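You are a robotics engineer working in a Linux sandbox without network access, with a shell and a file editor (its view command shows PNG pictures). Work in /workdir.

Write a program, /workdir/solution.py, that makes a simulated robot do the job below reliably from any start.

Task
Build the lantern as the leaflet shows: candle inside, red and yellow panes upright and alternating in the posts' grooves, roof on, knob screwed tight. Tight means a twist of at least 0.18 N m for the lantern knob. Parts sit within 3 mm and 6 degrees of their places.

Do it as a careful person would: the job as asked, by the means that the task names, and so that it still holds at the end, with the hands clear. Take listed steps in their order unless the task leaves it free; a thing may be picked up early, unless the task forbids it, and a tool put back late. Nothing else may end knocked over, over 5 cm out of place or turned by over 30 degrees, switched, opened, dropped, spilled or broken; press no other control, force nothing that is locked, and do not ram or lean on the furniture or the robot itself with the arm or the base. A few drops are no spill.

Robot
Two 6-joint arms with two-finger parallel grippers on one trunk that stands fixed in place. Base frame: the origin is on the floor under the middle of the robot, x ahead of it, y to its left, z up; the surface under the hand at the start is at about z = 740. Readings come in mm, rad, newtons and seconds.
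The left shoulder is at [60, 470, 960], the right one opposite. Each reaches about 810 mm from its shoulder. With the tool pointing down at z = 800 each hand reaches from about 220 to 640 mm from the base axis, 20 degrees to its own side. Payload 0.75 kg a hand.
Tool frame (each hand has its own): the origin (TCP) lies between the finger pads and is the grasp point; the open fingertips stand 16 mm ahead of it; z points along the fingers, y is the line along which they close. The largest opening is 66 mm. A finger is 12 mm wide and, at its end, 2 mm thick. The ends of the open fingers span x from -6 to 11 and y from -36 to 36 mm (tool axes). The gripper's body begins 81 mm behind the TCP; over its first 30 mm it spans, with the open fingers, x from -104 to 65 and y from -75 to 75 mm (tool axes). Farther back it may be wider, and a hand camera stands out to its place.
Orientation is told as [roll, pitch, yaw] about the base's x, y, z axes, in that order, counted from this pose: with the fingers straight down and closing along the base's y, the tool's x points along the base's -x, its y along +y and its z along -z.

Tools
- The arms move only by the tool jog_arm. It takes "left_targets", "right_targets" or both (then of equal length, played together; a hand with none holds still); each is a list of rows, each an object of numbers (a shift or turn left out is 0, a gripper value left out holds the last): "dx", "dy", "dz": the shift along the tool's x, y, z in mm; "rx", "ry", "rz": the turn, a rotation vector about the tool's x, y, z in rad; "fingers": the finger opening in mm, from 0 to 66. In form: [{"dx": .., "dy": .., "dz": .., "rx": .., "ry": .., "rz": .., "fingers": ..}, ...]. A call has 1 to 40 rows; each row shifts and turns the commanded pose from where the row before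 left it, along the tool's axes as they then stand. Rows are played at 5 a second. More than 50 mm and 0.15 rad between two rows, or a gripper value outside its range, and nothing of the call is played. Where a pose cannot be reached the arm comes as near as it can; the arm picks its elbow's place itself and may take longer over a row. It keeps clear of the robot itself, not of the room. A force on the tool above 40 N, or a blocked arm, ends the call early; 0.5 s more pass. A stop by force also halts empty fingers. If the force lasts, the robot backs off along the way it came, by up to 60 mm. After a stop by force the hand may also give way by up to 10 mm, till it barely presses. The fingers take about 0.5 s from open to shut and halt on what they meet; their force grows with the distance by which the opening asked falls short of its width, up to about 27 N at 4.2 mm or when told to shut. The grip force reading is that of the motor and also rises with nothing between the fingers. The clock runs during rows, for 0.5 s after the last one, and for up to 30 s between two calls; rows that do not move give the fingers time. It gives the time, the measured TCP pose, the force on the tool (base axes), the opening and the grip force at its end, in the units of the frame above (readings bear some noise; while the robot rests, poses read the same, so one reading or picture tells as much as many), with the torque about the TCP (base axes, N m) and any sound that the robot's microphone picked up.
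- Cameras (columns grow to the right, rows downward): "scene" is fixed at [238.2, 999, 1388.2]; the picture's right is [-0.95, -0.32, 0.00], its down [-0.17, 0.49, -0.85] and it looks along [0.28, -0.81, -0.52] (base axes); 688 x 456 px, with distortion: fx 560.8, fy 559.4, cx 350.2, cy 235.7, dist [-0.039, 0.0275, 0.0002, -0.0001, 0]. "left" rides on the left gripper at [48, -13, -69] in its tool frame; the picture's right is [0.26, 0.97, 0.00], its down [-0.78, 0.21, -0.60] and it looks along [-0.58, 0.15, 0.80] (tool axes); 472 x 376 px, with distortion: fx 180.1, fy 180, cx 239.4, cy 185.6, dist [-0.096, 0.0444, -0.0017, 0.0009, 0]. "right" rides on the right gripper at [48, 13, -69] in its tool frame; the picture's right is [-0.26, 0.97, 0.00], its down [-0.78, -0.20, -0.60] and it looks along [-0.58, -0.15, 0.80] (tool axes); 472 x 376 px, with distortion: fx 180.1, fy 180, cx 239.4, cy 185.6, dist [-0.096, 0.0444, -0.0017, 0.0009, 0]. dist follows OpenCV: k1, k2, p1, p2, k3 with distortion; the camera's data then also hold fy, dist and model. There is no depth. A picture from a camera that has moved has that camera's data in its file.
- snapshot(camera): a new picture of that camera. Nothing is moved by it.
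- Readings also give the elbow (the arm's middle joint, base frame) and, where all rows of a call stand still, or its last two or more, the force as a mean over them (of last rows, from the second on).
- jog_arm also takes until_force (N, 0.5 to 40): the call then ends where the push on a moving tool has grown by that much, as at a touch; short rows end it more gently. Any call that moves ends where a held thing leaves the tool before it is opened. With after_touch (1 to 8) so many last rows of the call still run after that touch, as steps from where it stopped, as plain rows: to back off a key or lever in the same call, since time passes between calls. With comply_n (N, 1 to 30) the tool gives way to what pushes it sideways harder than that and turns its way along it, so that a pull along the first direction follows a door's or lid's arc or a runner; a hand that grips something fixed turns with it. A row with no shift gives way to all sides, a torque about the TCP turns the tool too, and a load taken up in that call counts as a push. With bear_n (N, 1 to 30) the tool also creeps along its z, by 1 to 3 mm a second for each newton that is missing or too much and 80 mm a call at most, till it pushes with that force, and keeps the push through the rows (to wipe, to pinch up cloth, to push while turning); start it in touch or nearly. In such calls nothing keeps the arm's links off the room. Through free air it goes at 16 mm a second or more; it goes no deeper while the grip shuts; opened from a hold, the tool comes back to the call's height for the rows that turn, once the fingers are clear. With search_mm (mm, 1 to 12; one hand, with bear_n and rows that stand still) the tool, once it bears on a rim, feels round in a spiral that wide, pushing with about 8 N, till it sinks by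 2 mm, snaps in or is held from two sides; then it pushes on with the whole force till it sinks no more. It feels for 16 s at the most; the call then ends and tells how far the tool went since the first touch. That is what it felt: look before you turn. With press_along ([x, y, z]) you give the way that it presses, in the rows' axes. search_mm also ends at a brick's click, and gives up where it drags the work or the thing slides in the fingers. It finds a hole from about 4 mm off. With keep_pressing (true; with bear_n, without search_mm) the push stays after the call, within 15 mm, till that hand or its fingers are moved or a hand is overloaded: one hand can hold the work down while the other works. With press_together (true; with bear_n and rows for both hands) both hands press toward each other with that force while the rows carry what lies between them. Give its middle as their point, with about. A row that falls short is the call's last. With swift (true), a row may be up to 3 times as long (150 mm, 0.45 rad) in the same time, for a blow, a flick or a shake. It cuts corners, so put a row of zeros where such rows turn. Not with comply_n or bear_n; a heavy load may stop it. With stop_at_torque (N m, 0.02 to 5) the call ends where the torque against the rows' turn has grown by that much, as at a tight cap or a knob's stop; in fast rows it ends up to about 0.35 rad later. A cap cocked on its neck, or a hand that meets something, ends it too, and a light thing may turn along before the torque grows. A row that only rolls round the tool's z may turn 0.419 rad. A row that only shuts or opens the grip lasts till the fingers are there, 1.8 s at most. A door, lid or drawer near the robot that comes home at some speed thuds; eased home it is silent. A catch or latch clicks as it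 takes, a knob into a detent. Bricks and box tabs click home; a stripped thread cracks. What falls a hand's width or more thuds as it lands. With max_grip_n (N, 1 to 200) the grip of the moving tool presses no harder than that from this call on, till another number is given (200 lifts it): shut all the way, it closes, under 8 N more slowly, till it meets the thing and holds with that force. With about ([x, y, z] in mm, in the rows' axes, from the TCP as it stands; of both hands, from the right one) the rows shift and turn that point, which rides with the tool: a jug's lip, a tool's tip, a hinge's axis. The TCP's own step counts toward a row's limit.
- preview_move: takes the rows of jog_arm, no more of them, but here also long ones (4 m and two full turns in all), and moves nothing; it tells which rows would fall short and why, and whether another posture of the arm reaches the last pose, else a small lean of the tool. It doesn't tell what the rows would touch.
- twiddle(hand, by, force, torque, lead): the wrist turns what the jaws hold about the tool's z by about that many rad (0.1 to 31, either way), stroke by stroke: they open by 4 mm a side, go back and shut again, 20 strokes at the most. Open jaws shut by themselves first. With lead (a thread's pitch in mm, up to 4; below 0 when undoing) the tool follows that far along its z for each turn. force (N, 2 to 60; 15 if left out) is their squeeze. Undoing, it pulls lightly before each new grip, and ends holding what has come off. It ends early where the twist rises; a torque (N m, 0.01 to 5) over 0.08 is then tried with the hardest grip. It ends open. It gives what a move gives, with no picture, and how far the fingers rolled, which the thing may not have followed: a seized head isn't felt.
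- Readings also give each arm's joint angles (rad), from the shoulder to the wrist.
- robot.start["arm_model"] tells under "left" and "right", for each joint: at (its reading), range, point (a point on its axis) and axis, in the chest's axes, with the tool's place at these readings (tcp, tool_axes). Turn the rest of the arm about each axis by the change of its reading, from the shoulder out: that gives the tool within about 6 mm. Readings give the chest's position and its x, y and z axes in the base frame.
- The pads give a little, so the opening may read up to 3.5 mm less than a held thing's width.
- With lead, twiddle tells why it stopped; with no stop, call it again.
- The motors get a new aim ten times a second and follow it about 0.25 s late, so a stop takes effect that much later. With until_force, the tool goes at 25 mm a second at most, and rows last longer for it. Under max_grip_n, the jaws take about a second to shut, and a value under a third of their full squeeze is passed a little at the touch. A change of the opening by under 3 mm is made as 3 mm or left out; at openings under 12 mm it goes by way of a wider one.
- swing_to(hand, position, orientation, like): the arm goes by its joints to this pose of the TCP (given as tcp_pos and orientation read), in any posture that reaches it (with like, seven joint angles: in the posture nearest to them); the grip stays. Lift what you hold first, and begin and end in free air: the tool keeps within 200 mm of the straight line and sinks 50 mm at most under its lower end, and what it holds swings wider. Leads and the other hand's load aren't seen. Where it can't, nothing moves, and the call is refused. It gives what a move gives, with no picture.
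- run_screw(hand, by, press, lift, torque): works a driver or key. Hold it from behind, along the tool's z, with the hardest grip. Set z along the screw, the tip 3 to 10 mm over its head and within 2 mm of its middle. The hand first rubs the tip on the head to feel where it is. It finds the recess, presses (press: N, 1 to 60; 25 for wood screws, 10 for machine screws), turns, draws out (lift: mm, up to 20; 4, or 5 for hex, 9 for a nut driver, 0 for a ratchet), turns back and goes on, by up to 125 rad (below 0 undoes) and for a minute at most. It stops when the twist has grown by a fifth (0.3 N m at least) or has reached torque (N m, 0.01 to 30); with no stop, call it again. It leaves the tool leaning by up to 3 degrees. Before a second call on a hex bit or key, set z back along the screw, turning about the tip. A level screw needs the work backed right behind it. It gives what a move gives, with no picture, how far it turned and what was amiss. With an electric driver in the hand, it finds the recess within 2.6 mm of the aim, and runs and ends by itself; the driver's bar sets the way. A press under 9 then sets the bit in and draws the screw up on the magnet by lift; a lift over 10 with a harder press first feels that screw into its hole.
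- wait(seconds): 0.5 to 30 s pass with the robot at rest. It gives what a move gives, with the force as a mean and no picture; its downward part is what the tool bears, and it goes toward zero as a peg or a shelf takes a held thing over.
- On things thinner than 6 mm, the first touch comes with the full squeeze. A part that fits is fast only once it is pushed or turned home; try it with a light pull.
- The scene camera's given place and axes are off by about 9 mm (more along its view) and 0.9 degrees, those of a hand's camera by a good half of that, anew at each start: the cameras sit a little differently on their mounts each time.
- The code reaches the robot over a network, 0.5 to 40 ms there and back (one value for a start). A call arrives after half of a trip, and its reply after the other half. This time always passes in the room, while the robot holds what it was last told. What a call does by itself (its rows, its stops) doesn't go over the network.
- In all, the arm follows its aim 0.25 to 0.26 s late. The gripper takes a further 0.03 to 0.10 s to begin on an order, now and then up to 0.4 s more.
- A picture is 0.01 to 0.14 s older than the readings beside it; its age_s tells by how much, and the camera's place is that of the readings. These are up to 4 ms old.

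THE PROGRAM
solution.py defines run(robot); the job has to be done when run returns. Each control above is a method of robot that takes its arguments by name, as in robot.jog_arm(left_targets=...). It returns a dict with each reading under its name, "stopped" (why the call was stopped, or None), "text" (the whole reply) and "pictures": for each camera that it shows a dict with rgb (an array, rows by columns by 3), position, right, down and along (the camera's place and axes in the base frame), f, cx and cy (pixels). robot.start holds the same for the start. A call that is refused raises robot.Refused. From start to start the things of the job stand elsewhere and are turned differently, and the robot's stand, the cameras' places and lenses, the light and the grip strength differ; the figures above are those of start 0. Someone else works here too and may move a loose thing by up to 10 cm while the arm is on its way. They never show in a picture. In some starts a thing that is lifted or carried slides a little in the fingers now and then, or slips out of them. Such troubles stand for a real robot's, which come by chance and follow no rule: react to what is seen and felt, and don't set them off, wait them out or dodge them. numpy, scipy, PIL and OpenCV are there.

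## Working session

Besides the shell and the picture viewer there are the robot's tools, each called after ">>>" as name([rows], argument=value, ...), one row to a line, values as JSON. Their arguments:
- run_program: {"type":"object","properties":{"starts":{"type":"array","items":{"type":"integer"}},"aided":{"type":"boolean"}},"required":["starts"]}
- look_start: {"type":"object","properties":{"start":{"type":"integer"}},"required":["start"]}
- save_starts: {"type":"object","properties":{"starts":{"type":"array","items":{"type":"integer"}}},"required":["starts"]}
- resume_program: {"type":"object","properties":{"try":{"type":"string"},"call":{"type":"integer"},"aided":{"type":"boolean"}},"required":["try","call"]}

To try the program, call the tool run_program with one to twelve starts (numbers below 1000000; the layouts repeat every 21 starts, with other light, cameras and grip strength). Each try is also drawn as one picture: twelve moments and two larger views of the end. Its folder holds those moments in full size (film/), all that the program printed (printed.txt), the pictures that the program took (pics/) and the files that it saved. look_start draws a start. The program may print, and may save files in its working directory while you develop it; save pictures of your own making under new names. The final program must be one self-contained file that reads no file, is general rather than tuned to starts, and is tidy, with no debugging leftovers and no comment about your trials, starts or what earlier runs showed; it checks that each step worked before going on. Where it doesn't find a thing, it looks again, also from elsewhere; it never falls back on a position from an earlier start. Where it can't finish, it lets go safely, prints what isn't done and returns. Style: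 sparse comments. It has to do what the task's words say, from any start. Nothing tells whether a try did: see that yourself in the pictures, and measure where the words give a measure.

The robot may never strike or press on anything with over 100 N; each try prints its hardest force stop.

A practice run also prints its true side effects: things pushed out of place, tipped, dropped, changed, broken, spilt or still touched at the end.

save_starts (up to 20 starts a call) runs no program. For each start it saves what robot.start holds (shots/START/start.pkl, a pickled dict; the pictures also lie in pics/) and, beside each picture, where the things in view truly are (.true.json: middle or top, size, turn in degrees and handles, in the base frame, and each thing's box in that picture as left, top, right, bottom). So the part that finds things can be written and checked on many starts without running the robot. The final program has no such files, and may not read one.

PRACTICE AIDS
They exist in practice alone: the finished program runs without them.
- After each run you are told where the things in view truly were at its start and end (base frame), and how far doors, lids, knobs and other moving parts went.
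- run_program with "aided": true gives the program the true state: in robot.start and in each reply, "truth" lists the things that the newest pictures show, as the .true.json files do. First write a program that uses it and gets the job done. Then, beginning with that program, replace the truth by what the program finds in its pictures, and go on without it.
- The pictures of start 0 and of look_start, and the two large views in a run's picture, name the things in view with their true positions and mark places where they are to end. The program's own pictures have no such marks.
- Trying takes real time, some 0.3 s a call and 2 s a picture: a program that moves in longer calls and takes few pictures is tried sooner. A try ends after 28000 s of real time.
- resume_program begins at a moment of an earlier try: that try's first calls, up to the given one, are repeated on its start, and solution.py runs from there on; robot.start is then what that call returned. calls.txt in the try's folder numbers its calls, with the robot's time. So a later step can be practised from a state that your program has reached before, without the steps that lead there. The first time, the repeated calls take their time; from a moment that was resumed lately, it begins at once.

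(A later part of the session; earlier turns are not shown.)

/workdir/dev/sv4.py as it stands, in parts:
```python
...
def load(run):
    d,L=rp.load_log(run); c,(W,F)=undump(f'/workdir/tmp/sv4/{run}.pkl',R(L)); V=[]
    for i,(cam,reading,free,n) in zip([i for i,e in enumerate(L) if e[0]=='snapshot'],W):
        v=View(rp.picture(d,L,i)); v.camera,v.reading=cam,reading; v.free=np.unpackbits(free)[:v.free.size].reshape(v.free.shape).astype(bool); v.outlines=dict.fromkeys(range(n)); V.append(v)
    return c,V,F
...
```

View /tmp/rec1.png

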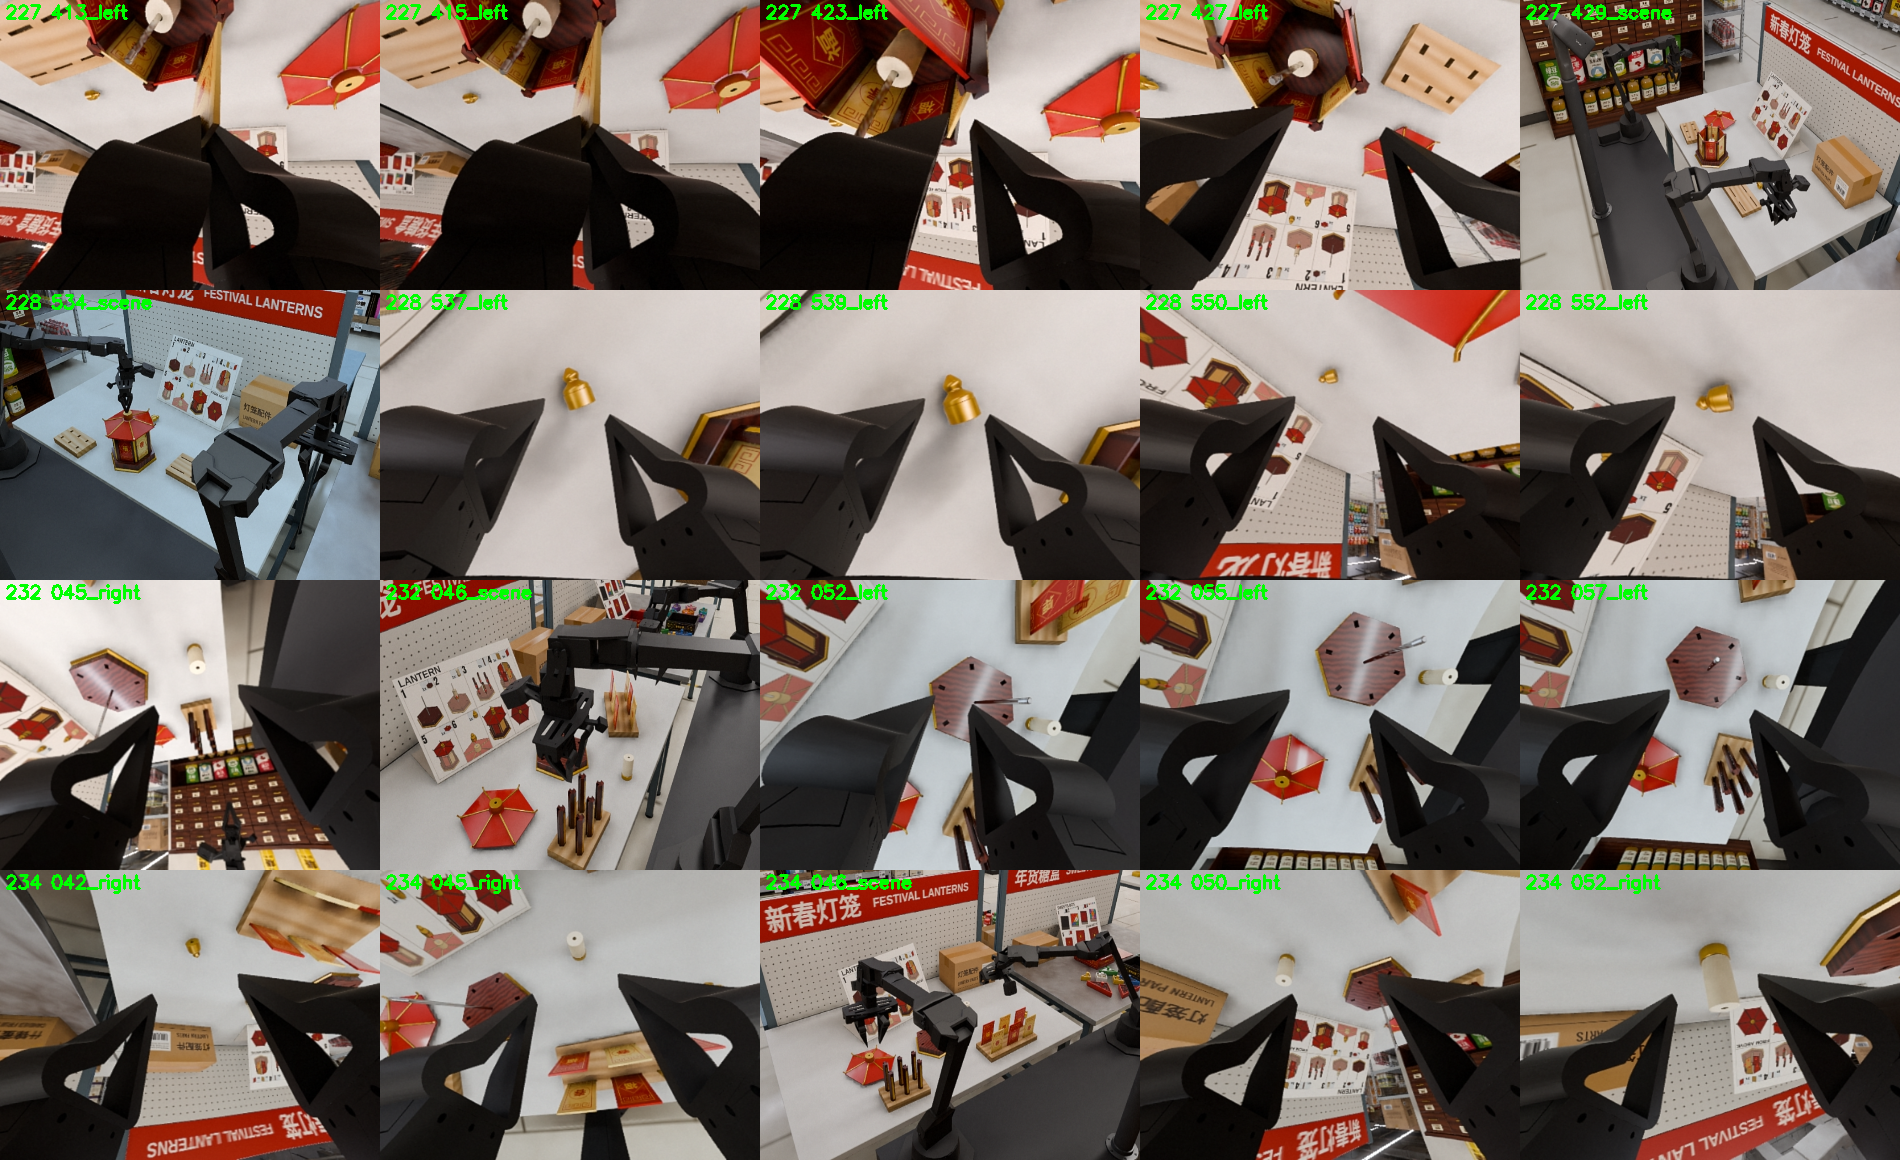

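View /tmp/rec2.png

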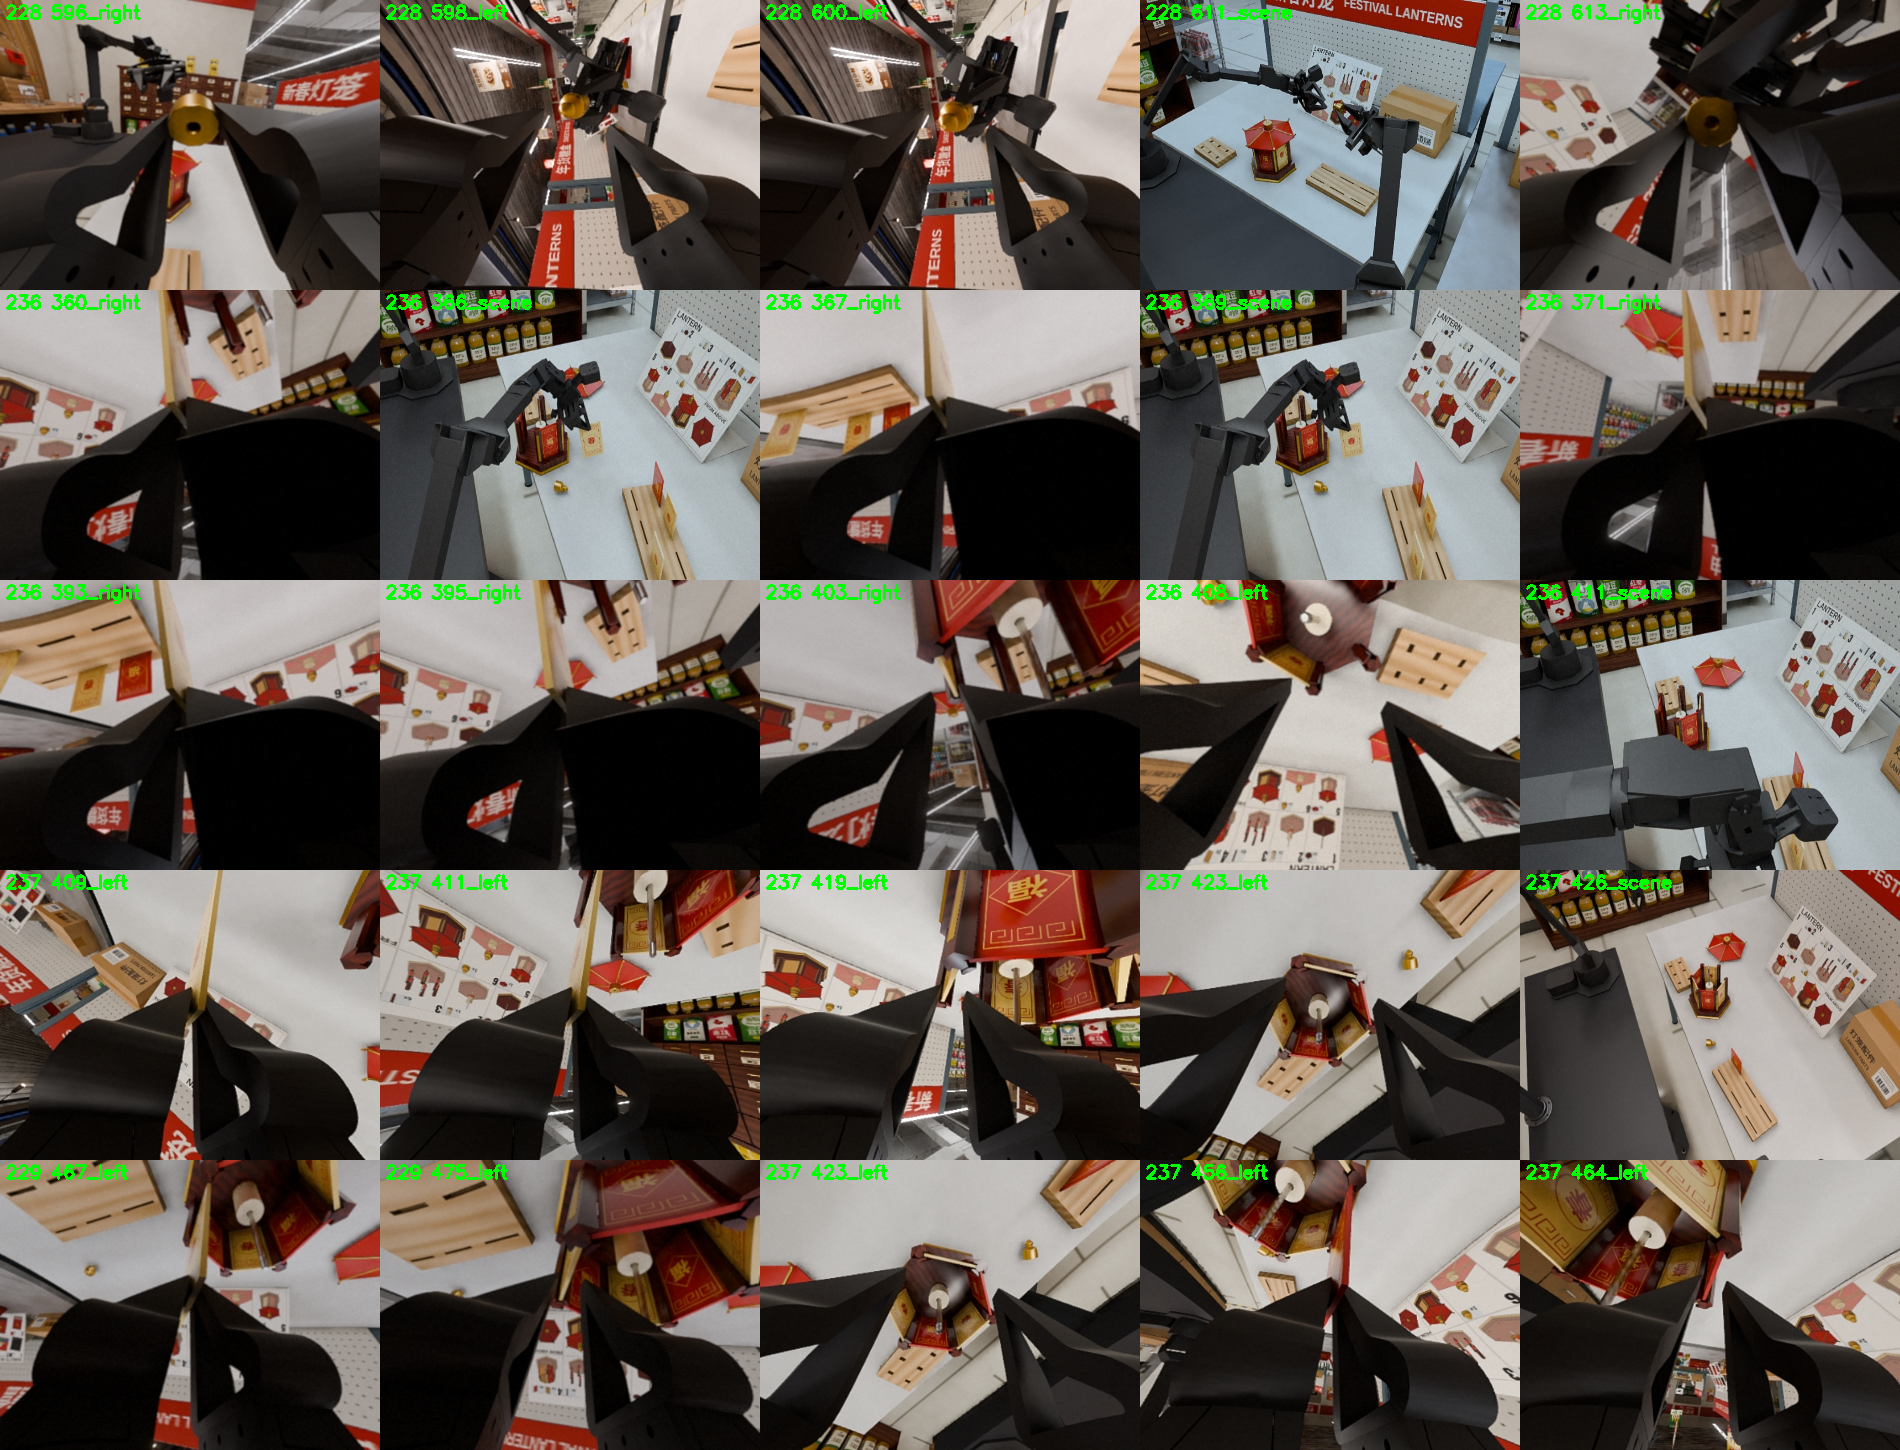

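>>> run_program(starts=[238,239,240,241,242,243])

```text
start 238: the program ran to its end; ended at 1353 s after 648 calls; force stops 0; side effects: none; picture: runs/076_start238/film.png
truly, at the start (base frame, mm): lantern base middle [632.0, -113.0, 840.0], turned 81.0 degrees; battery candle middle [342.0, -133.0, 775.0], turned 167.0 degrees; lantern post middle [359.0, 394.0, 811.0], turned 176.0 degrees; lantern post middle [355.0, 339.0, 811.0], turned 176.0 degrees; lantern post middle [352.0, 284.0, 811.0], turned 176.0 degrees; lantern post middle [409.0, 390.0, 811.0], turned 176.0 degrees; lantern post middle [405.0, 335.0, 811.0], turned 176.0 degrees; lantern post middle [402.0, 280.0, 811.0], turned 176.0 degrees; yellow lantern pane middle [404.0, -50.0, 802.0], turned -92.0 degrees; red lantern pane middle [401.0, -143.0, 802.0], turned -92.0 degrees; yellow lantern pane middle [399.0, -236.0, 802.0], turned -92.0 degrees; red lantern pane middle [468.0, -52.0, 802.0], turned -92.0 degrees; yellow lantern pane middle [465.0, -145.0, 802.0], turned -92.0 degrees; red lantern pane middle [463.0, -238.0, 802.0], turned -92.0 degrees; lantern roof middle [606.0, 158.0, 768.0], turned -103.0 degrees; lantern knob middle [595.0, -351.0, 754.0], turned 68.0 degrees
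truly, at the end (base frame, mm): lantern base middle [385.0, 125.0, 840.0], turned 146.0 degrees; battery candle middle [386.0, 126.0, 805.0], turned -93.0 degrees; lantern post middle [326.0, 166.0, 817.0], turned 146.0 degrees; lantern post middle [320.0, 94.0, 817.0], turned -154.0 degrees; lantern post middle [445.0, 84.0, 817.0], turned -35.0 degrees; lantern post middle [144.0, 137.0, 55.0], turned -168.0 degrees; yellow lantern pane middle [351.0, 74.0, 824.0], turned 146.0 degrees; red lantern pane middle [413.0, 69.0, 824.0], turned -154.0 degrees; lantern roof middle [385.0, 125.0, 900.0], turned -154.0 degrees; lantern knob middle [385.0, 125.0, 948.0], turned -180.0 degrees; post holder middle [379.0, 337.0, 752.0], turned -94.0 degrees

start 239: the program ran to its end; ended at 1394 s after 676 calls; force stops 0; side effects: none; picture: runs/076_start239/film.png
truly, at the start (base frame, mm): lantern base middle [614.0, 88.0, 840.0], turned 76.0 degrees; battery candle middle [466.0, 112.0, 775.0], turned 41.0 degrees; lantern post middle [392.0, 338.0, 811.0], turned -180.0 degrees; lantern post middle [392.0, 283.0, 811.0], turned -180.0 degrees; lantern post middle [392.0, 228.0, 811.0], turned -180.0 degrees; lantern post middle [442.0, 338.0, 811.0], turned -180.0 degrees; lantern post middle [442.0, 283.0, 811.0], turned -180.0 degrees; lantern post middle [442.0, 228.0, 811.0], turned -180.0 degrees; yellow lantern pane middle [469.0, -148.0, 802.0], turned -73.0 degrees; red lantern pane middle [497.0, -237.0, 802.0], turned -73.0 degrees; yellow lantern pane middle [525.0, -325.0, 802.0], turned -73.0 degrees; red lantern pane middle [530.0, -129.0, 802.0], turned -73.0 degrees; yellow lantern pane middle [558.0, -217.0, 802.0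], turned -73.0 degrees; red lantern pane middle [586.0, -306.0, 802.0], turned -73.0 degrees; lantern roof middle [622.0, 402.0, 768.0], turned 5.0 degrees; lantern knob middle [417.0, -14.0, 754.0], turned -67.0 degrees
truly, at the end (base frame, mm): lantern roof middle [418.0, 488.0, 900.0], turned -1.0 degrees; lantern knob middle [418.0, 488.0, 948.0], turned -116.0 degrees; post holder middle [417.0, 283.0, 752.0], turned -90.0 degrees

start 240: the program ran to its end; ended at 1370 s after 685 calls; force stops 0; side effects: none; picture: runs/076_start240/film.png
truly, at the start (base frame, mm): lantern base middle [578.0, -15.0, 840.0], turned -110.0 degrees; battery candle middle [721.0, -214.0, 775.0], turned -169.0 degrees; lantern post middle [500.0, 284.0, 811.0], turned 180.0 degrees; lantern post middle [500.0, 229.0, 811.0], turned 180.0 degrees; lantern post middle [500.0, 174.0, 811.0], turned 180.0 degrees; lantern post middle [550.0, 283.0, 811.0], turned 180.0 degrees; lantern post middle [550.0, 228.0, 811.0], turned 180.0 degrees; lantern post middle [550.0, 173.0, 811.0], turned 180.0 degrees; yellow lantern pane middle [500.0, -228.0, 802.0], turned -94.0 degrees; red lantern pane middle [493.0, -321.0, 802.0], turned -94.0 degrees; yellow lantern pane middle [486.0, -414.0, 802.0], turned -94.0 degrees; red lantern pane middle [564.0, -233.0, 802.0], turned -94.0 degrees; yellow lantern pane middle [557.0, -325.0, 802.0], turned -94.0 degrees; red lantern pane middle [550.0, -418.0, 802.0], turned -94.0 degrees; lantern roof middle [714.0, 258.0, 768.0], turned -83.0 degrees; lantern knob middle [646.0, -256.0, 754.0], turned -55.0 degrees
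truly, at the end (base frame, mm): lantern base middle [541.0, 434.0, 840.0], turned -62.0 degrees; lantern post middle [503.0, 373.0, 817.0], turned -122.0 degrees; lantern roof middle [541.0, 434.0, 900.0], turned -61.0 degrees; lantern knob middle [541.0, 434.0, 948.0], turned -129.0 degrees; pane holder middle [528.0, -323.0, 751.0], turned -94.0 degrees

start 241: the program ran to its end; ended at 1358 s after 690 calls; force stops 0; side effects: none; picture: runs/076_start241/film.png
truly, at the start (base frame, mm): lantern base middle [557.0, 245.0, 840.0], turned -25.0 degrees; battery candle middle [630.0, -112.0, 775.0], turned -23.0 degrees; lantern post middle [341.0, 548.0, 811.0], turned 177.0 degrees; lantern post middle [339.0, 493.0, 811.0], turned 177.0 degrees; lantern post middle [336.0, 438.0, 811.0], turned 177.0 degrees; lantern post middle [391.0, 545.0, 811.0], turned 177.0 degrees; lantern post middle [389.0, 490.0, 811.0], turned 177.0 degrees; lantern post middle [386.0, 435.0, 811.0], turned 177.0 degrees; yellow lantern pane middle [393.0, -48.0, 802.0], turned -88.0 degrees; red lantern pane middle [397.0, -141.0, 802.0], turned -88.0 degrees; yellow lantern pane middle [400.0, -234.0, 802.0], turned -88.0 degrees; red lantern pane middle [457.0, -45.0, 802.0], turned -88.0 degrees; yellow lantern pane middle [460.0, -138.0, 802.0], turned -88.0 degrees; red lantern pane middle [464.0, -231.0, 802.0], turned -88.0 degrees; lantern roof middle [570.0, 497.0, 768.0], turned -173.0 degrees; lantern knob middle [482.0, 46.0, 754.0], turned -175.0 degrees
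truly, at the end (base frame, mm): lantern base middle [483.0, 281.0, 840.0], turned 160.0 degrees; lantern post middle [551.0, 256.0, 817.0], turned -19.0 degrees; lantern post middle [415.0, 305.0, 817.0], turned 160.0 degrees; lantern post middle [495.0, 210.0, 817.0], turned -81.0 degrees; lantern post middle [428.0, 234.0, 817.0], turned -140.0 degrees; yellow lantern pane middle [422.0, 269.0, 824.0], turned 101.0 degrees; yellow lantern pane middle [523.0, 233.0, 824.0], turned 40.0 degrees; red lantern pane middle [462.0, 222.0, 824.0], turned 159.0 degrees; lantern roof middle [483.0, 280.0, 900.0], turned 160.0 degrees; lantern knob middle [483.0, 281.0, 948.0], turned -118.0 degrees; post holder middle [363.0, 491.0, 752.0], turned -93.0 degrees; red red date dish middle [421.0, -836.0, 762.0], turned 2.0 degrees

start 242: the program ran to its end; ended at 1191 s after 596 calls; force stops 0; side effects: none; picture: runs/076_start242/film.png
truly, at the start (base frame, mm): lantern base middle [527.0, 123.0, 840.0], turned 177.0 degrees; battery candle middle [382.0, -131.0, 775.0], turned -89.0 degrees; lantern post middle [400.0, 403.0, 811.0], turned 178.0 degrees; lantern post middle [398.0, 348.0, 811.0], turned 178.0 degrees; lantern post middle [396.0, 293.0, 811.0], turned 178.0 degrees; lantern post middle [450.0, 401.0, 811.0], turned 178.0 degrees; lantern post middle [448.0, 346.0, 811.0], turned 178.0 degrees; lantern post middle [446.0, 291.0, 811.0], turned 178.0 degrees; yellow lantern pane middle [500.0, -96.0, 802.0], turned -104.0 degrees; red lantern pane middle [478.0, -187.0, 802.0], turned -104.0 degrees; yellow lantern pane middle [456.0, -277.0, 802.0], turned -104.0 degrees; red lantern pane middle [562.0, -112.0, 802.0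], turned -104.0 degrees; yellow lantern pane middle [540.0, -202.0, 802.0], turned -104.0 degrees; red lantern pane middle [518.0, -292.0, 802.0], turned -104.0 degrees; lantern roof middle [608.0, 379.0, 768.0], turned -93.0 degrees; lantern knob middle [707.0, -224.0, 754.0], turned 29.0 degrees
truly, at the end (base frame, mm): lantern base middle [438.0, 129.0, 840.0], turned -160.0 degrees; lantern post middle [493.0, 82.0, 817.0], turned -40.0 degrees; lantern post middle [506.0, 153.0, 817.0], turned 20.0 degrees; lantern post middle [370.0, 105.0, 817.0], turned -160.0 degrees; lantern post middle [425.0, 58.0, 817.0], turned -101.0 degrees; yellow lantern pane middle [459.0, 70.0, 824.0], turned 20.0 degrees; red lantern pane middle [398.0, 81.0, 824.0], turned -41.0 degrees; red lantern pane middle [499.0, 118.0, 824.0], turned -100.0 degrees; lantern roof middle [438.0, 129.0, 900.0], turned -100.0 degrees; lantern knob middle [438.0, 129.0, 948.0], turned -157.0 degrees; post holder middle [423.0, 347.0, 752.0], turned -92.0 degrees

start 243: the program ran to its end; ended at 1256 s after 637 calls; force stops 0; side effects: none; picture: runs/076_start243/film.png
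truly, at the start (base frame, mm): lantern base middle [635.0, 112.0, 840.0], turned -86.0 degrees; battery candle middle [690.0, -76.0, 775.0], turned 12.0 degrees; lantern post middle [411.0, 453.0, 811.0], turned -163.0 degrees; lantern post middle [427.0, 400.0, 811.0], turned -163.0 degrees; lantern post middle [443.0, 347.0, 811.0], turned -163.0 degrees; lantern post middle [459.0, 467.0, 811.0], turned -163.0 degrees; lantern post middle [475.0, 414.0, 811.0], turned -163.0 degrees; lantern post middle [491.0, 361.0, 811.0], turned -163.0 degrees; yellow lantern pane middle [426.0, -91.0, 802.0], turned -85.0 degrees; red lantern pane middle [433.0, -184.0, 802.0], turned -85.0 degrees; yellow lantern pane middle [441.0, -277.0, 802.0], turned -85.0 degrees; red lantern pane middle [490.0, -86.0, 802.0], turned -85.0 degrees; yellow lantern pane middle [497.0, -179.0, 802.0], turned -85.0 degrees; red lantern pane middle [504.0, -272.0, 802.0], turned -85.0 degrees; lantern roof middle [677.0, 486.0, 768.0], turned -17.0 degrees; lantern knob middle [600.0, -83.0, 754.0], turned -108.0 degrees
truly, at the end (base frame, mm): lantern base middle [460.0, 191.0, 840.0], turned -41.0 degrees; lantern post middle [474.0, 262.0, 817.0], turned 79.0 degrees; lantern post middle [528.0, 214.0, 817.0], turned 17.0 degrees; lantern post middle [406.0, 238.0, 817.0], turned 138.0 degrees; lantern post middle [392.0, 167.0, 817.0], turned -161.0 degrees; yellow lantern pane middle [399.0, 202.0, 824.0], turned -102.0 degrees; yellow lantern pane middle [501.0, 238.0, 824.0], turned 139.0 degrees; red lantern pane middle [439.0, 249.0, 824.0], turned -160.0 degrees; lantern roof middle [460.0, 191.0, 900.0], turned -41.0 degrees; lantern knob middle [460.0, 191.0, 948.0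], turned -138.0 degrees; post holder middle [451.0, 407.0, 752.0], turned -73.0 degrees
```

```bash
cd /workdir; for d in runs/076_start2*; do echo "$d: [$(cat $d/printed.txt)] $(grep wait $d/calls.txt | tr '\n' ';')"; done; sed -n 2130,2262p solution.py; sed -n 2391,2495p solution.py
```

```text
runs/076_start238: [] 45 118.8 s wait;150 339.6 s wait;279 601.2 s wait;311 660.9 s wait;351 746.3 s wait;436 934.9 s wait;477 1025.6 s wait;536 1134.0 s wait;
runs/076_start239: [] 67 178.7 s wait;90 241.6 s wait;
runs/076_start240: [] 
runs/076_start241: [] 
runs/076_start242: [] 268 538.5 s wait;
runs/076_start243: [] 
        X = around[::len(around) // 50 | 1] @ poses[:, :3, :3].swapaxes(1, 2) + places[:, None]
        eyes, far = (poses @ arm.camera.mount)[:, None, :3, 3], self.overview.T[:3, 3]
        edge_on = np.maximum(.6 - np.abs((unit(places - far) * poses[:, :3, 1]).sum(1)), 0)
        costs = (norm(DISPLAYS / [250, 250, 250, 1.5, 1.5, 2]) + .6 * self.brink(places) + np.where(strain(postures) < 4, 0, np.inf)
                 + .5 * sum(norm(places - place) < 75 for place in body.shown_at)
                 + 1.5 * (2 - self.over_table(eyes, X).mean(1) - self.over_table(far, X).mean(1))
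                 + (4 * edge_on if body in self.panes else DISPLAYS[:, 3:].any(1)))
        for k in takewhile(lambda k: costs[k] < best[0], np.argsort(costs)[:3000]):
            B = arm.balls(postures[k], poses[k], arm.opening, load)
            cost = costs[k] + 5 * max(.8 - self.overview.sees_past(np.vstack([B[B[:, 3] > 0], space.other]), X[k]).mean(), 0)
            if cost < best[0] and space.gaps(B).min() > 15:
                for weight, eye in ((6, eyes[k, 0]), (2, far)):
                    cost += weight * (cast(scene, eye, X[k] - eye)[0] < 1e8).mean()
                best = min(best, (cost, poses[k]), key=first)
        body.shown_at.append(best[1][:3, 3])
        return best[1]

    def inspect(self, arm, G):
        """Measures how the held thing sits in the fingers."""
        body = self.held(arm)
        for _ in range(3):
            self.go(arm, self.display(arm, G))
            views = self.sight(arm, body, scale=min(len(body.shown_at), 2), aside=True)
            if self.bears_out(views[0], body, .7) and self.bears_out(views[1], body, .5):
                break
        return views

    def gauge_knob(self, arm):
        """Measures how deep the knob sits in the fingers; its outline changes too much with that for a single guess."""
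        knob, views = self.knob, self.sight(arm, self.base, without=self.knob)
        seats = [lift(depth) @ knob.local() for depth in (0, -4, 4, -8, 8)]
        if self.try_seats(views, knob, arm, seats, 2 * IN_HAND) < .45:
            raise Trouble('the knob cannot be made out in the fingers')

    def find_front(self, arm):
        """Shows a post that has tumbled to the cameras from all sides, to tell which of its faces is the gold one."""
        post, gold = self.held(arm), np.zeros(6)
        headings = [leaning((400, arm.side * 200, 1050), heading, 0) for heading in arm.side * np.array([0, -2, 1.6, -1])]
        for G in headings:
            gold += gold_faces(self.inspect(arm, G), post)
            if np.diff(np.sort(gold))[-1] > .35 and gold.max() > .15:
                break
        post.put(arm, post.local() @ turns(6)[gold.argmax()])
        self.doubt(post)
        post.grasp.hold = min(POST_HANDLING.holds, key=lambda hold: norm(rv((post.local() @ hold.pose)[:3, :3])))
        post.tumbled = False

    def offset(self, body, seat):
        """Where the end of a part that goes in first is from its place in a seat."""
        tip = np.array([0, 0, -TENON if body in self.posts else 0])
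        return apply(inv(self.base.pose() @ seat) @ body.pose(), tip) - tip

    def push_home(self, arm, seat, entry):
        """Lowers the held part into its seat in the base; it begins to engage at the height entry."""
        body = self.held(arm)
        slender, play = body in self.posts + self.panes, 7 if body is self.knob else 4
        # The roof's hole narrows in its boss.
        stages = (entry - 6, entry - 12, *(23, 12) * (body is self.roof), *[entry - 26] * (body in self.panes))

        def tool(height, shift=(0, 0)):
            return self.base.pose() @ seat @ tf((*shift, height)) @ inv(body.local())

        def press(T, step):
            # Turned back while it is pressed, the knob would lock and wring itself out of the fingers.
            rest = twist(arm.pose(), T)
            self.move(arm, lift(rest[2]) @ arm.pose() if body is self.knob and rest[5] > .3 else T, step=step, learn=0)

        def sinks(height, shift):
            for more in (0, 4, 8):
                press(tool(height - more, shift), 2.5)
                perched = body is self.knob and self.offset(body, seat)[2] > height + 3 and arm.push() > 6.5
                if perched and arm.roll(np.clip(2.4 - arm.q[5], 0, 1.5), .2, stop_at_torque=.2):
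                    return False
                *aside, lag = self.offset(body, seat) - [*shift, height]
                if lag < 3 or norm(aside) > play or arm.push() > 6.5:
                    break
            return lag < 3 and norm(aside) < play and not (body in self.panes and arm.push() > 6.5)

        for misses, shift in enumerate(SEARCH * (2 if self.mishaps[body.grasp] and not slender else 1)):
            if slender:
                self.inspect(arm, tool(entry + 20))
            self.go(arm, tool(entry + 20), level=body is self.roof)
            if body is self.knob:
                self.gauge_knob(arm)
            for attempt in range(5):
                self.sight(arm, self.base, *[body] * (not slender), scale=.1 if attempt else 1,
                           without=slender and body, aside=body is self.roof or misses > 0 and not slender)
                self.move(arm, *[tool(entry + 18, shift)] * (attempt > 0), tool(entry + 6, shift), step=6, learn=.6)
                if norm(self.offset(body, seat)[:2] - shift) < 1.3:
                    break
            if all(sinks(height, shift) for height in stages if height > 0):
                break
            self.move(arm, tool(entry + 20, shift), step=6, learn=0)
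        else:
            raise Trouble(f'the {body.name} does not go in')
        goals = ((-3, 3), (-8, 5.5))
        if body in self.panes:
            # A pane slides the last bit by itself, so the fingers can stay off the posts.
            space = Space(self, arm)
            height = next((h for h in range(3, 21, 3) if space.room(tool(h), hand_balls(arm.opening + 14)) > 3.5), 21)
            goals = ((height, 28),)
        for height, enough in goals:
            press(tool(height), 9)
            *aside, height = self.offset(body, seat)
            if height < enough and norm(aside) < 7:
                return
        raise Trouble(f'the {body.name} sticks')

    def insert(self, arm, seat, entry):
        body = self.held(arm)
        try:
            self.push_home(arm, seat, entry)
        except Trouble:
            *aside, height = self.offset(body, seat)
            if body.missing and norm([*aside, height]) < NEAR_HOME:
                body.home = self.base, seat
            if norm(aside) > 8 or height > entry + 5:
                raise
            if not body.missing:
                self.move(arm, lift(entry + 15 - height) @ arm.pose(), step=6, learn=0)
                raise
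            # It has slipped from the fingers over its seat, and may well have slid home.
        body.put(self.base, seat, SEATED * 8)
        doubtful, body.missing, body.leans = body.missing or body in self.panes, False, []
        self.withdraw(arm)
        views = self.sight(arm, body)
        askew = body.seen() and not self.in_seat(body, seat) and body is not self.knob
        if askew or doubtful and not body.seen() or body in self.panes and self.wedged(body, views):
            raise Lost(body)
        body.put(self.base, seat, SEATED)


# ---------------------------------------------------------------- the job
    # The steps

    def graspable(self, body, site=None, built=False):
        """Whether a hand can get at the candle or the knob, with the bare base or the lantern at a site."""
        places = {}
        if site is not None:
            margin = unit(body.middle() - site[:3, 3]) * [1, 1, 0] * (20 if built else 5)
            places[self.base] = None, tf(margin) @ site
        if built:
            places.update({part: (self.base, seat) for part, seat in zip([self.candle, *self.posts, *self.panes, self.roof], SEATS)})
        with self.supposing(places):
            return any(plan for arm in self.arms
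                       for plan in self.first_grasps(Space(self, arm, alone=True), body, self.handling(body)))

    def hindered(self, body, site):
        moving = norm(site - self.base.pose()).max() > 0
        return (moving and norm(body.middle()[:2] - site[:2, 3]) < 135
                or not self.graspable(body, site, built=body is self.knob))

    def arrange(self):
        """Moves one thing so that the base comes within easy reach and the lantern will not bar a hand's way."""
        here, best = self.base.pose(), (np.inf,)
        small = {body: self.graspable(body) for body in (self.candle, self.knob) if body.holder is None}
        for cost, site in sorted([(self.site_cost(here) - (1.5 if self.site is None else 6), here), *self.sites()], key=first):
            if cost < best[0]:
                hindered = [body for body in small if self.hindered(body, site)]
                cost += sum(2.5 if small[body] else 4 if self.graspable(body, site) else 30 for body in hindered)
                best = min(best, (cost, site, hindered), key=first)
        if best[0] == np.inf:
            raise Trouble('there is no room for the base within reach')
        cost, self.site, hindered = best
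        for body in hindered:
            if small[body]:
                return self.shift(self.set_aside(body, lambda: None if self.hindered(body, self.site) else DONE))
        for body in hindered:
            if not self.graspable(body, self.site):
                return self.shift(self.set_aside(self.base, lambda: DONE if self.graspable(body) else None))
        if self.site is not here:
            return self.shift(self.choose([self.base], BASE_HANDLING, self.site @ turns(6)) or self.set_aside(self.base))
        self.arranged = True

    def candle_plan(self):
        return self.choose([self.candle], CANDLE_HANDLING, self.base.pose() @ lift(DECK) @ turns(48), ROD_TOP - DECK)

    def mount_candle(self):
        self.mount(self.candle, self.candle_plan, ROD_TOP - DECK)

    def loose(self, parts):
        return [part for part in parts if part.holder is not self.base]

    def due(self, parts):
        """The parts to choose from: one that is in a hand comes first, then those that have strayed."""
        return ([p for p in parts if p.holder in self.arms] or [p for p in parts if p.holder is None and self.graspable(p)]
                or self.loose(parts))

    def free_seats(self, parts, seat):
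        taken = [p.seat[:3, 3] for p in parts if p.holder is self.base]
        return [k for k in range(6) if all(norm(seat(k)[:3, 3] - p) > 20 for p in taken)]

    def mount_post(self):
        seats = sorted((self.base.pose() @ post_seat(k) for k in self.free_seats(self.posts, post_seat)),
                       key=lambda T: -self.reach(self.left, T[:3, 3]))
        plan = self.choose(self.due(self.posts), POST_HANDLING, seats, TENON, 5 * np.arange(len(seats)))
        if plan and plan.body.tumbled:
            return self.find_front(self.fetch(plan))
        self.fit(plan, TENON)

    def pane_plan(self, shape, parity):
        seats = [self.base.pose() @ pane_seat(k) @ flip for k in self.free_seats(self.panes, pane_seat)
                 if k % 2 == parity for flip in turns(2)]
        return self.choose([p for p in self.due(self.panes) if p.shape is shape], PANE_HANDLING, seats, POST_TOP)

    def mount_pane(self):
        self.fit(cheapest([self.pane_plan(PANES[RED], 0), self.pane_plan(PANES[YELLOW], 1)]), POST_TOP)

    def mount_roof(self):
        seats = self.base.pose() @ lift(ROOF_SEAT) @ turns(6)
        self.fit(self.choose([self.roof], ROOF_HANDLING, seats, 66), ROD_TOP - ROOF_SEAT - 6)

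    def knob_plan(self):
        return self.choose([self.knob], KNOB_HANDLING, self.base.pose() @ lift(KNOB_SEAT + THREAD) @ turns(12), 10)

    def mount_knob(self):
        self.mount(self.knob, self.knob_plan, ROD_TOP - KNOB_SEAT - THREAD)

    def grip_knob(self, arm, roll):
        """Takes the knob on the rod anew with the wrist at a roll; returns the torque of the wrist's own friction."""
        knob, hold = self.knob, KNOB_HANDLING.holds[0]
        self.moved(arm, arm.roll(roll - .12 - arm.q[5], .41) or arm.roll(.12, .05))
        friction = arm.torque()
        knob.put(self.base, lift(max(knob.local()[2, 3], KNOB_SEAT)), [.1, .1, 1.5, .003, .003, 0])
        self.sight(arm, knob)
        G = knob.pose() @ turn(rz(yaw_of(inv(knob.pose()) @ arm.pose() @ inv(hold.pose)))) @ hold.pose
        if norm(twist(arm.pose(), G)[:3]) > 4:
            self.move(arm, G, step=9)
        arm.settle(G, PINCH, 1.2, 3, 1.2)
        arm.grip(0)
        if not hold.fits(arm.opening):
            # Seen from above, the bare boss of the roof can pass for the knob.
            self.withdraw(arm, 45)
            self.hunt(knob)
            raise Trouble('the knob has come off the rod')
        self.move(arm, lift(-2.5) @ arm.pose(), learn=0)
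        return friction
```

View /workdir/runs/076_start238/film.png

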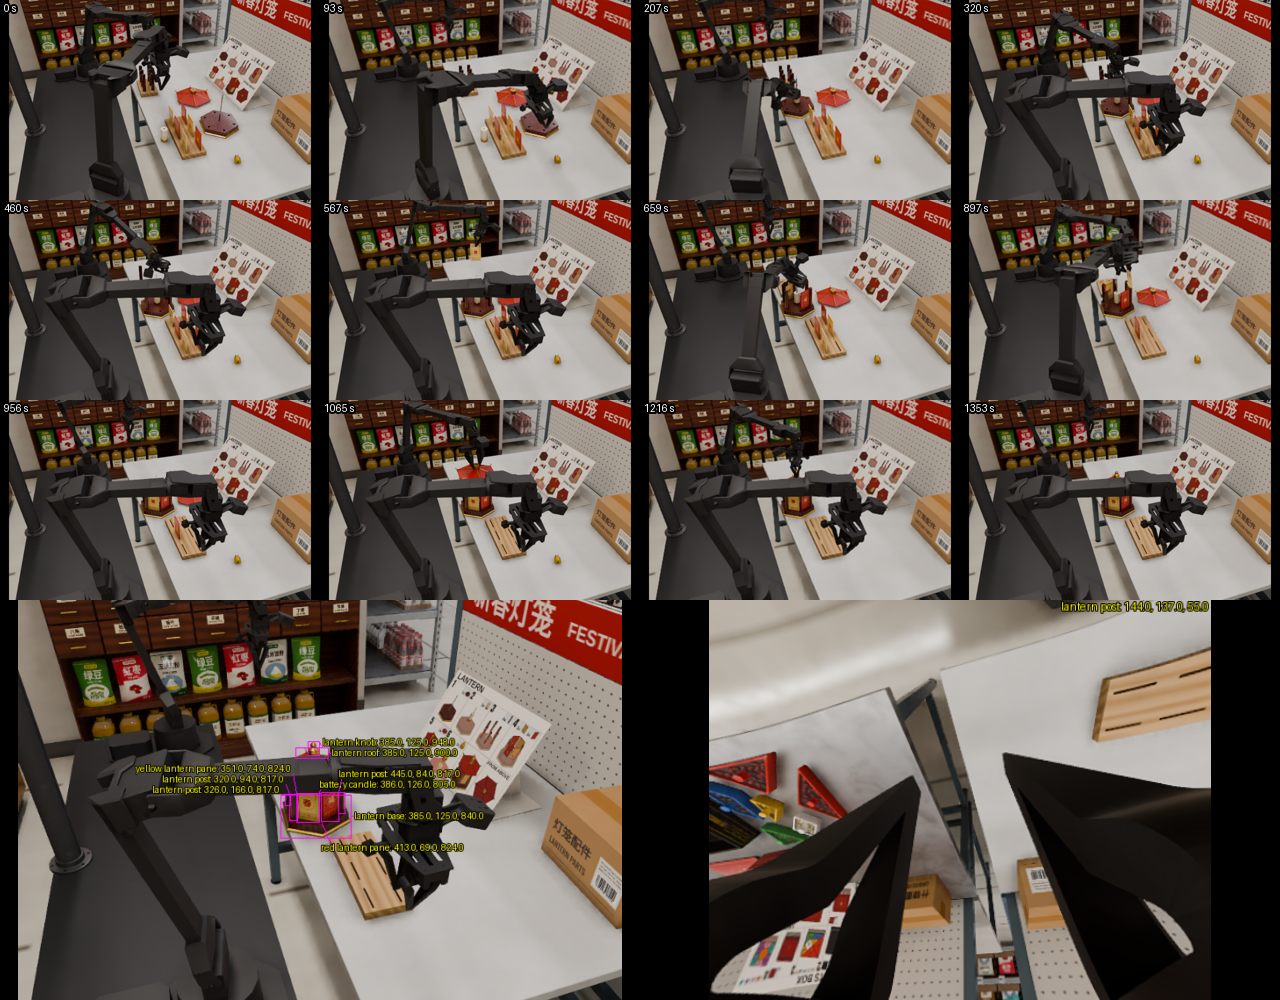

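```bash
cd /workdir; python3 - <<'E'
import glob,numpy as np,cv2
F=sorted(glob.glob('runs/076_start238/pics/*scene.png'),key=lambda f:int(f.split('/')[-1].split('_')[0]))
print(len(F))
import json
j=json.load(open(F[0][:-3]+'json')); d=np.array([385,125,840])-j['position']
u=int(j['cx']+j['f']*d@j['right']/(d@j['along'])); v=int(j['cy']+j['f']*d@j['down']/(d@j['along'])); print(u,v)
T=[]
for f in F:
    im=cv2.copyMakeBorder(cv2.imread(f),100,100,100,100,0)[v+10:v+190,u+10:u+190].copy(); cv2.putText(im,f.split('/')[-1][:3],(3,14),0,.5,(0,255,0),2); T.append(im)
while len(T)%10: T.append(T[0]*0)
cv2.imwrite('/tmp/s238.png',np.vstack([np.hstack(T[i:i+10]) for i in range(0,len(T),10)]))
E
```

```text
47
327 208
```

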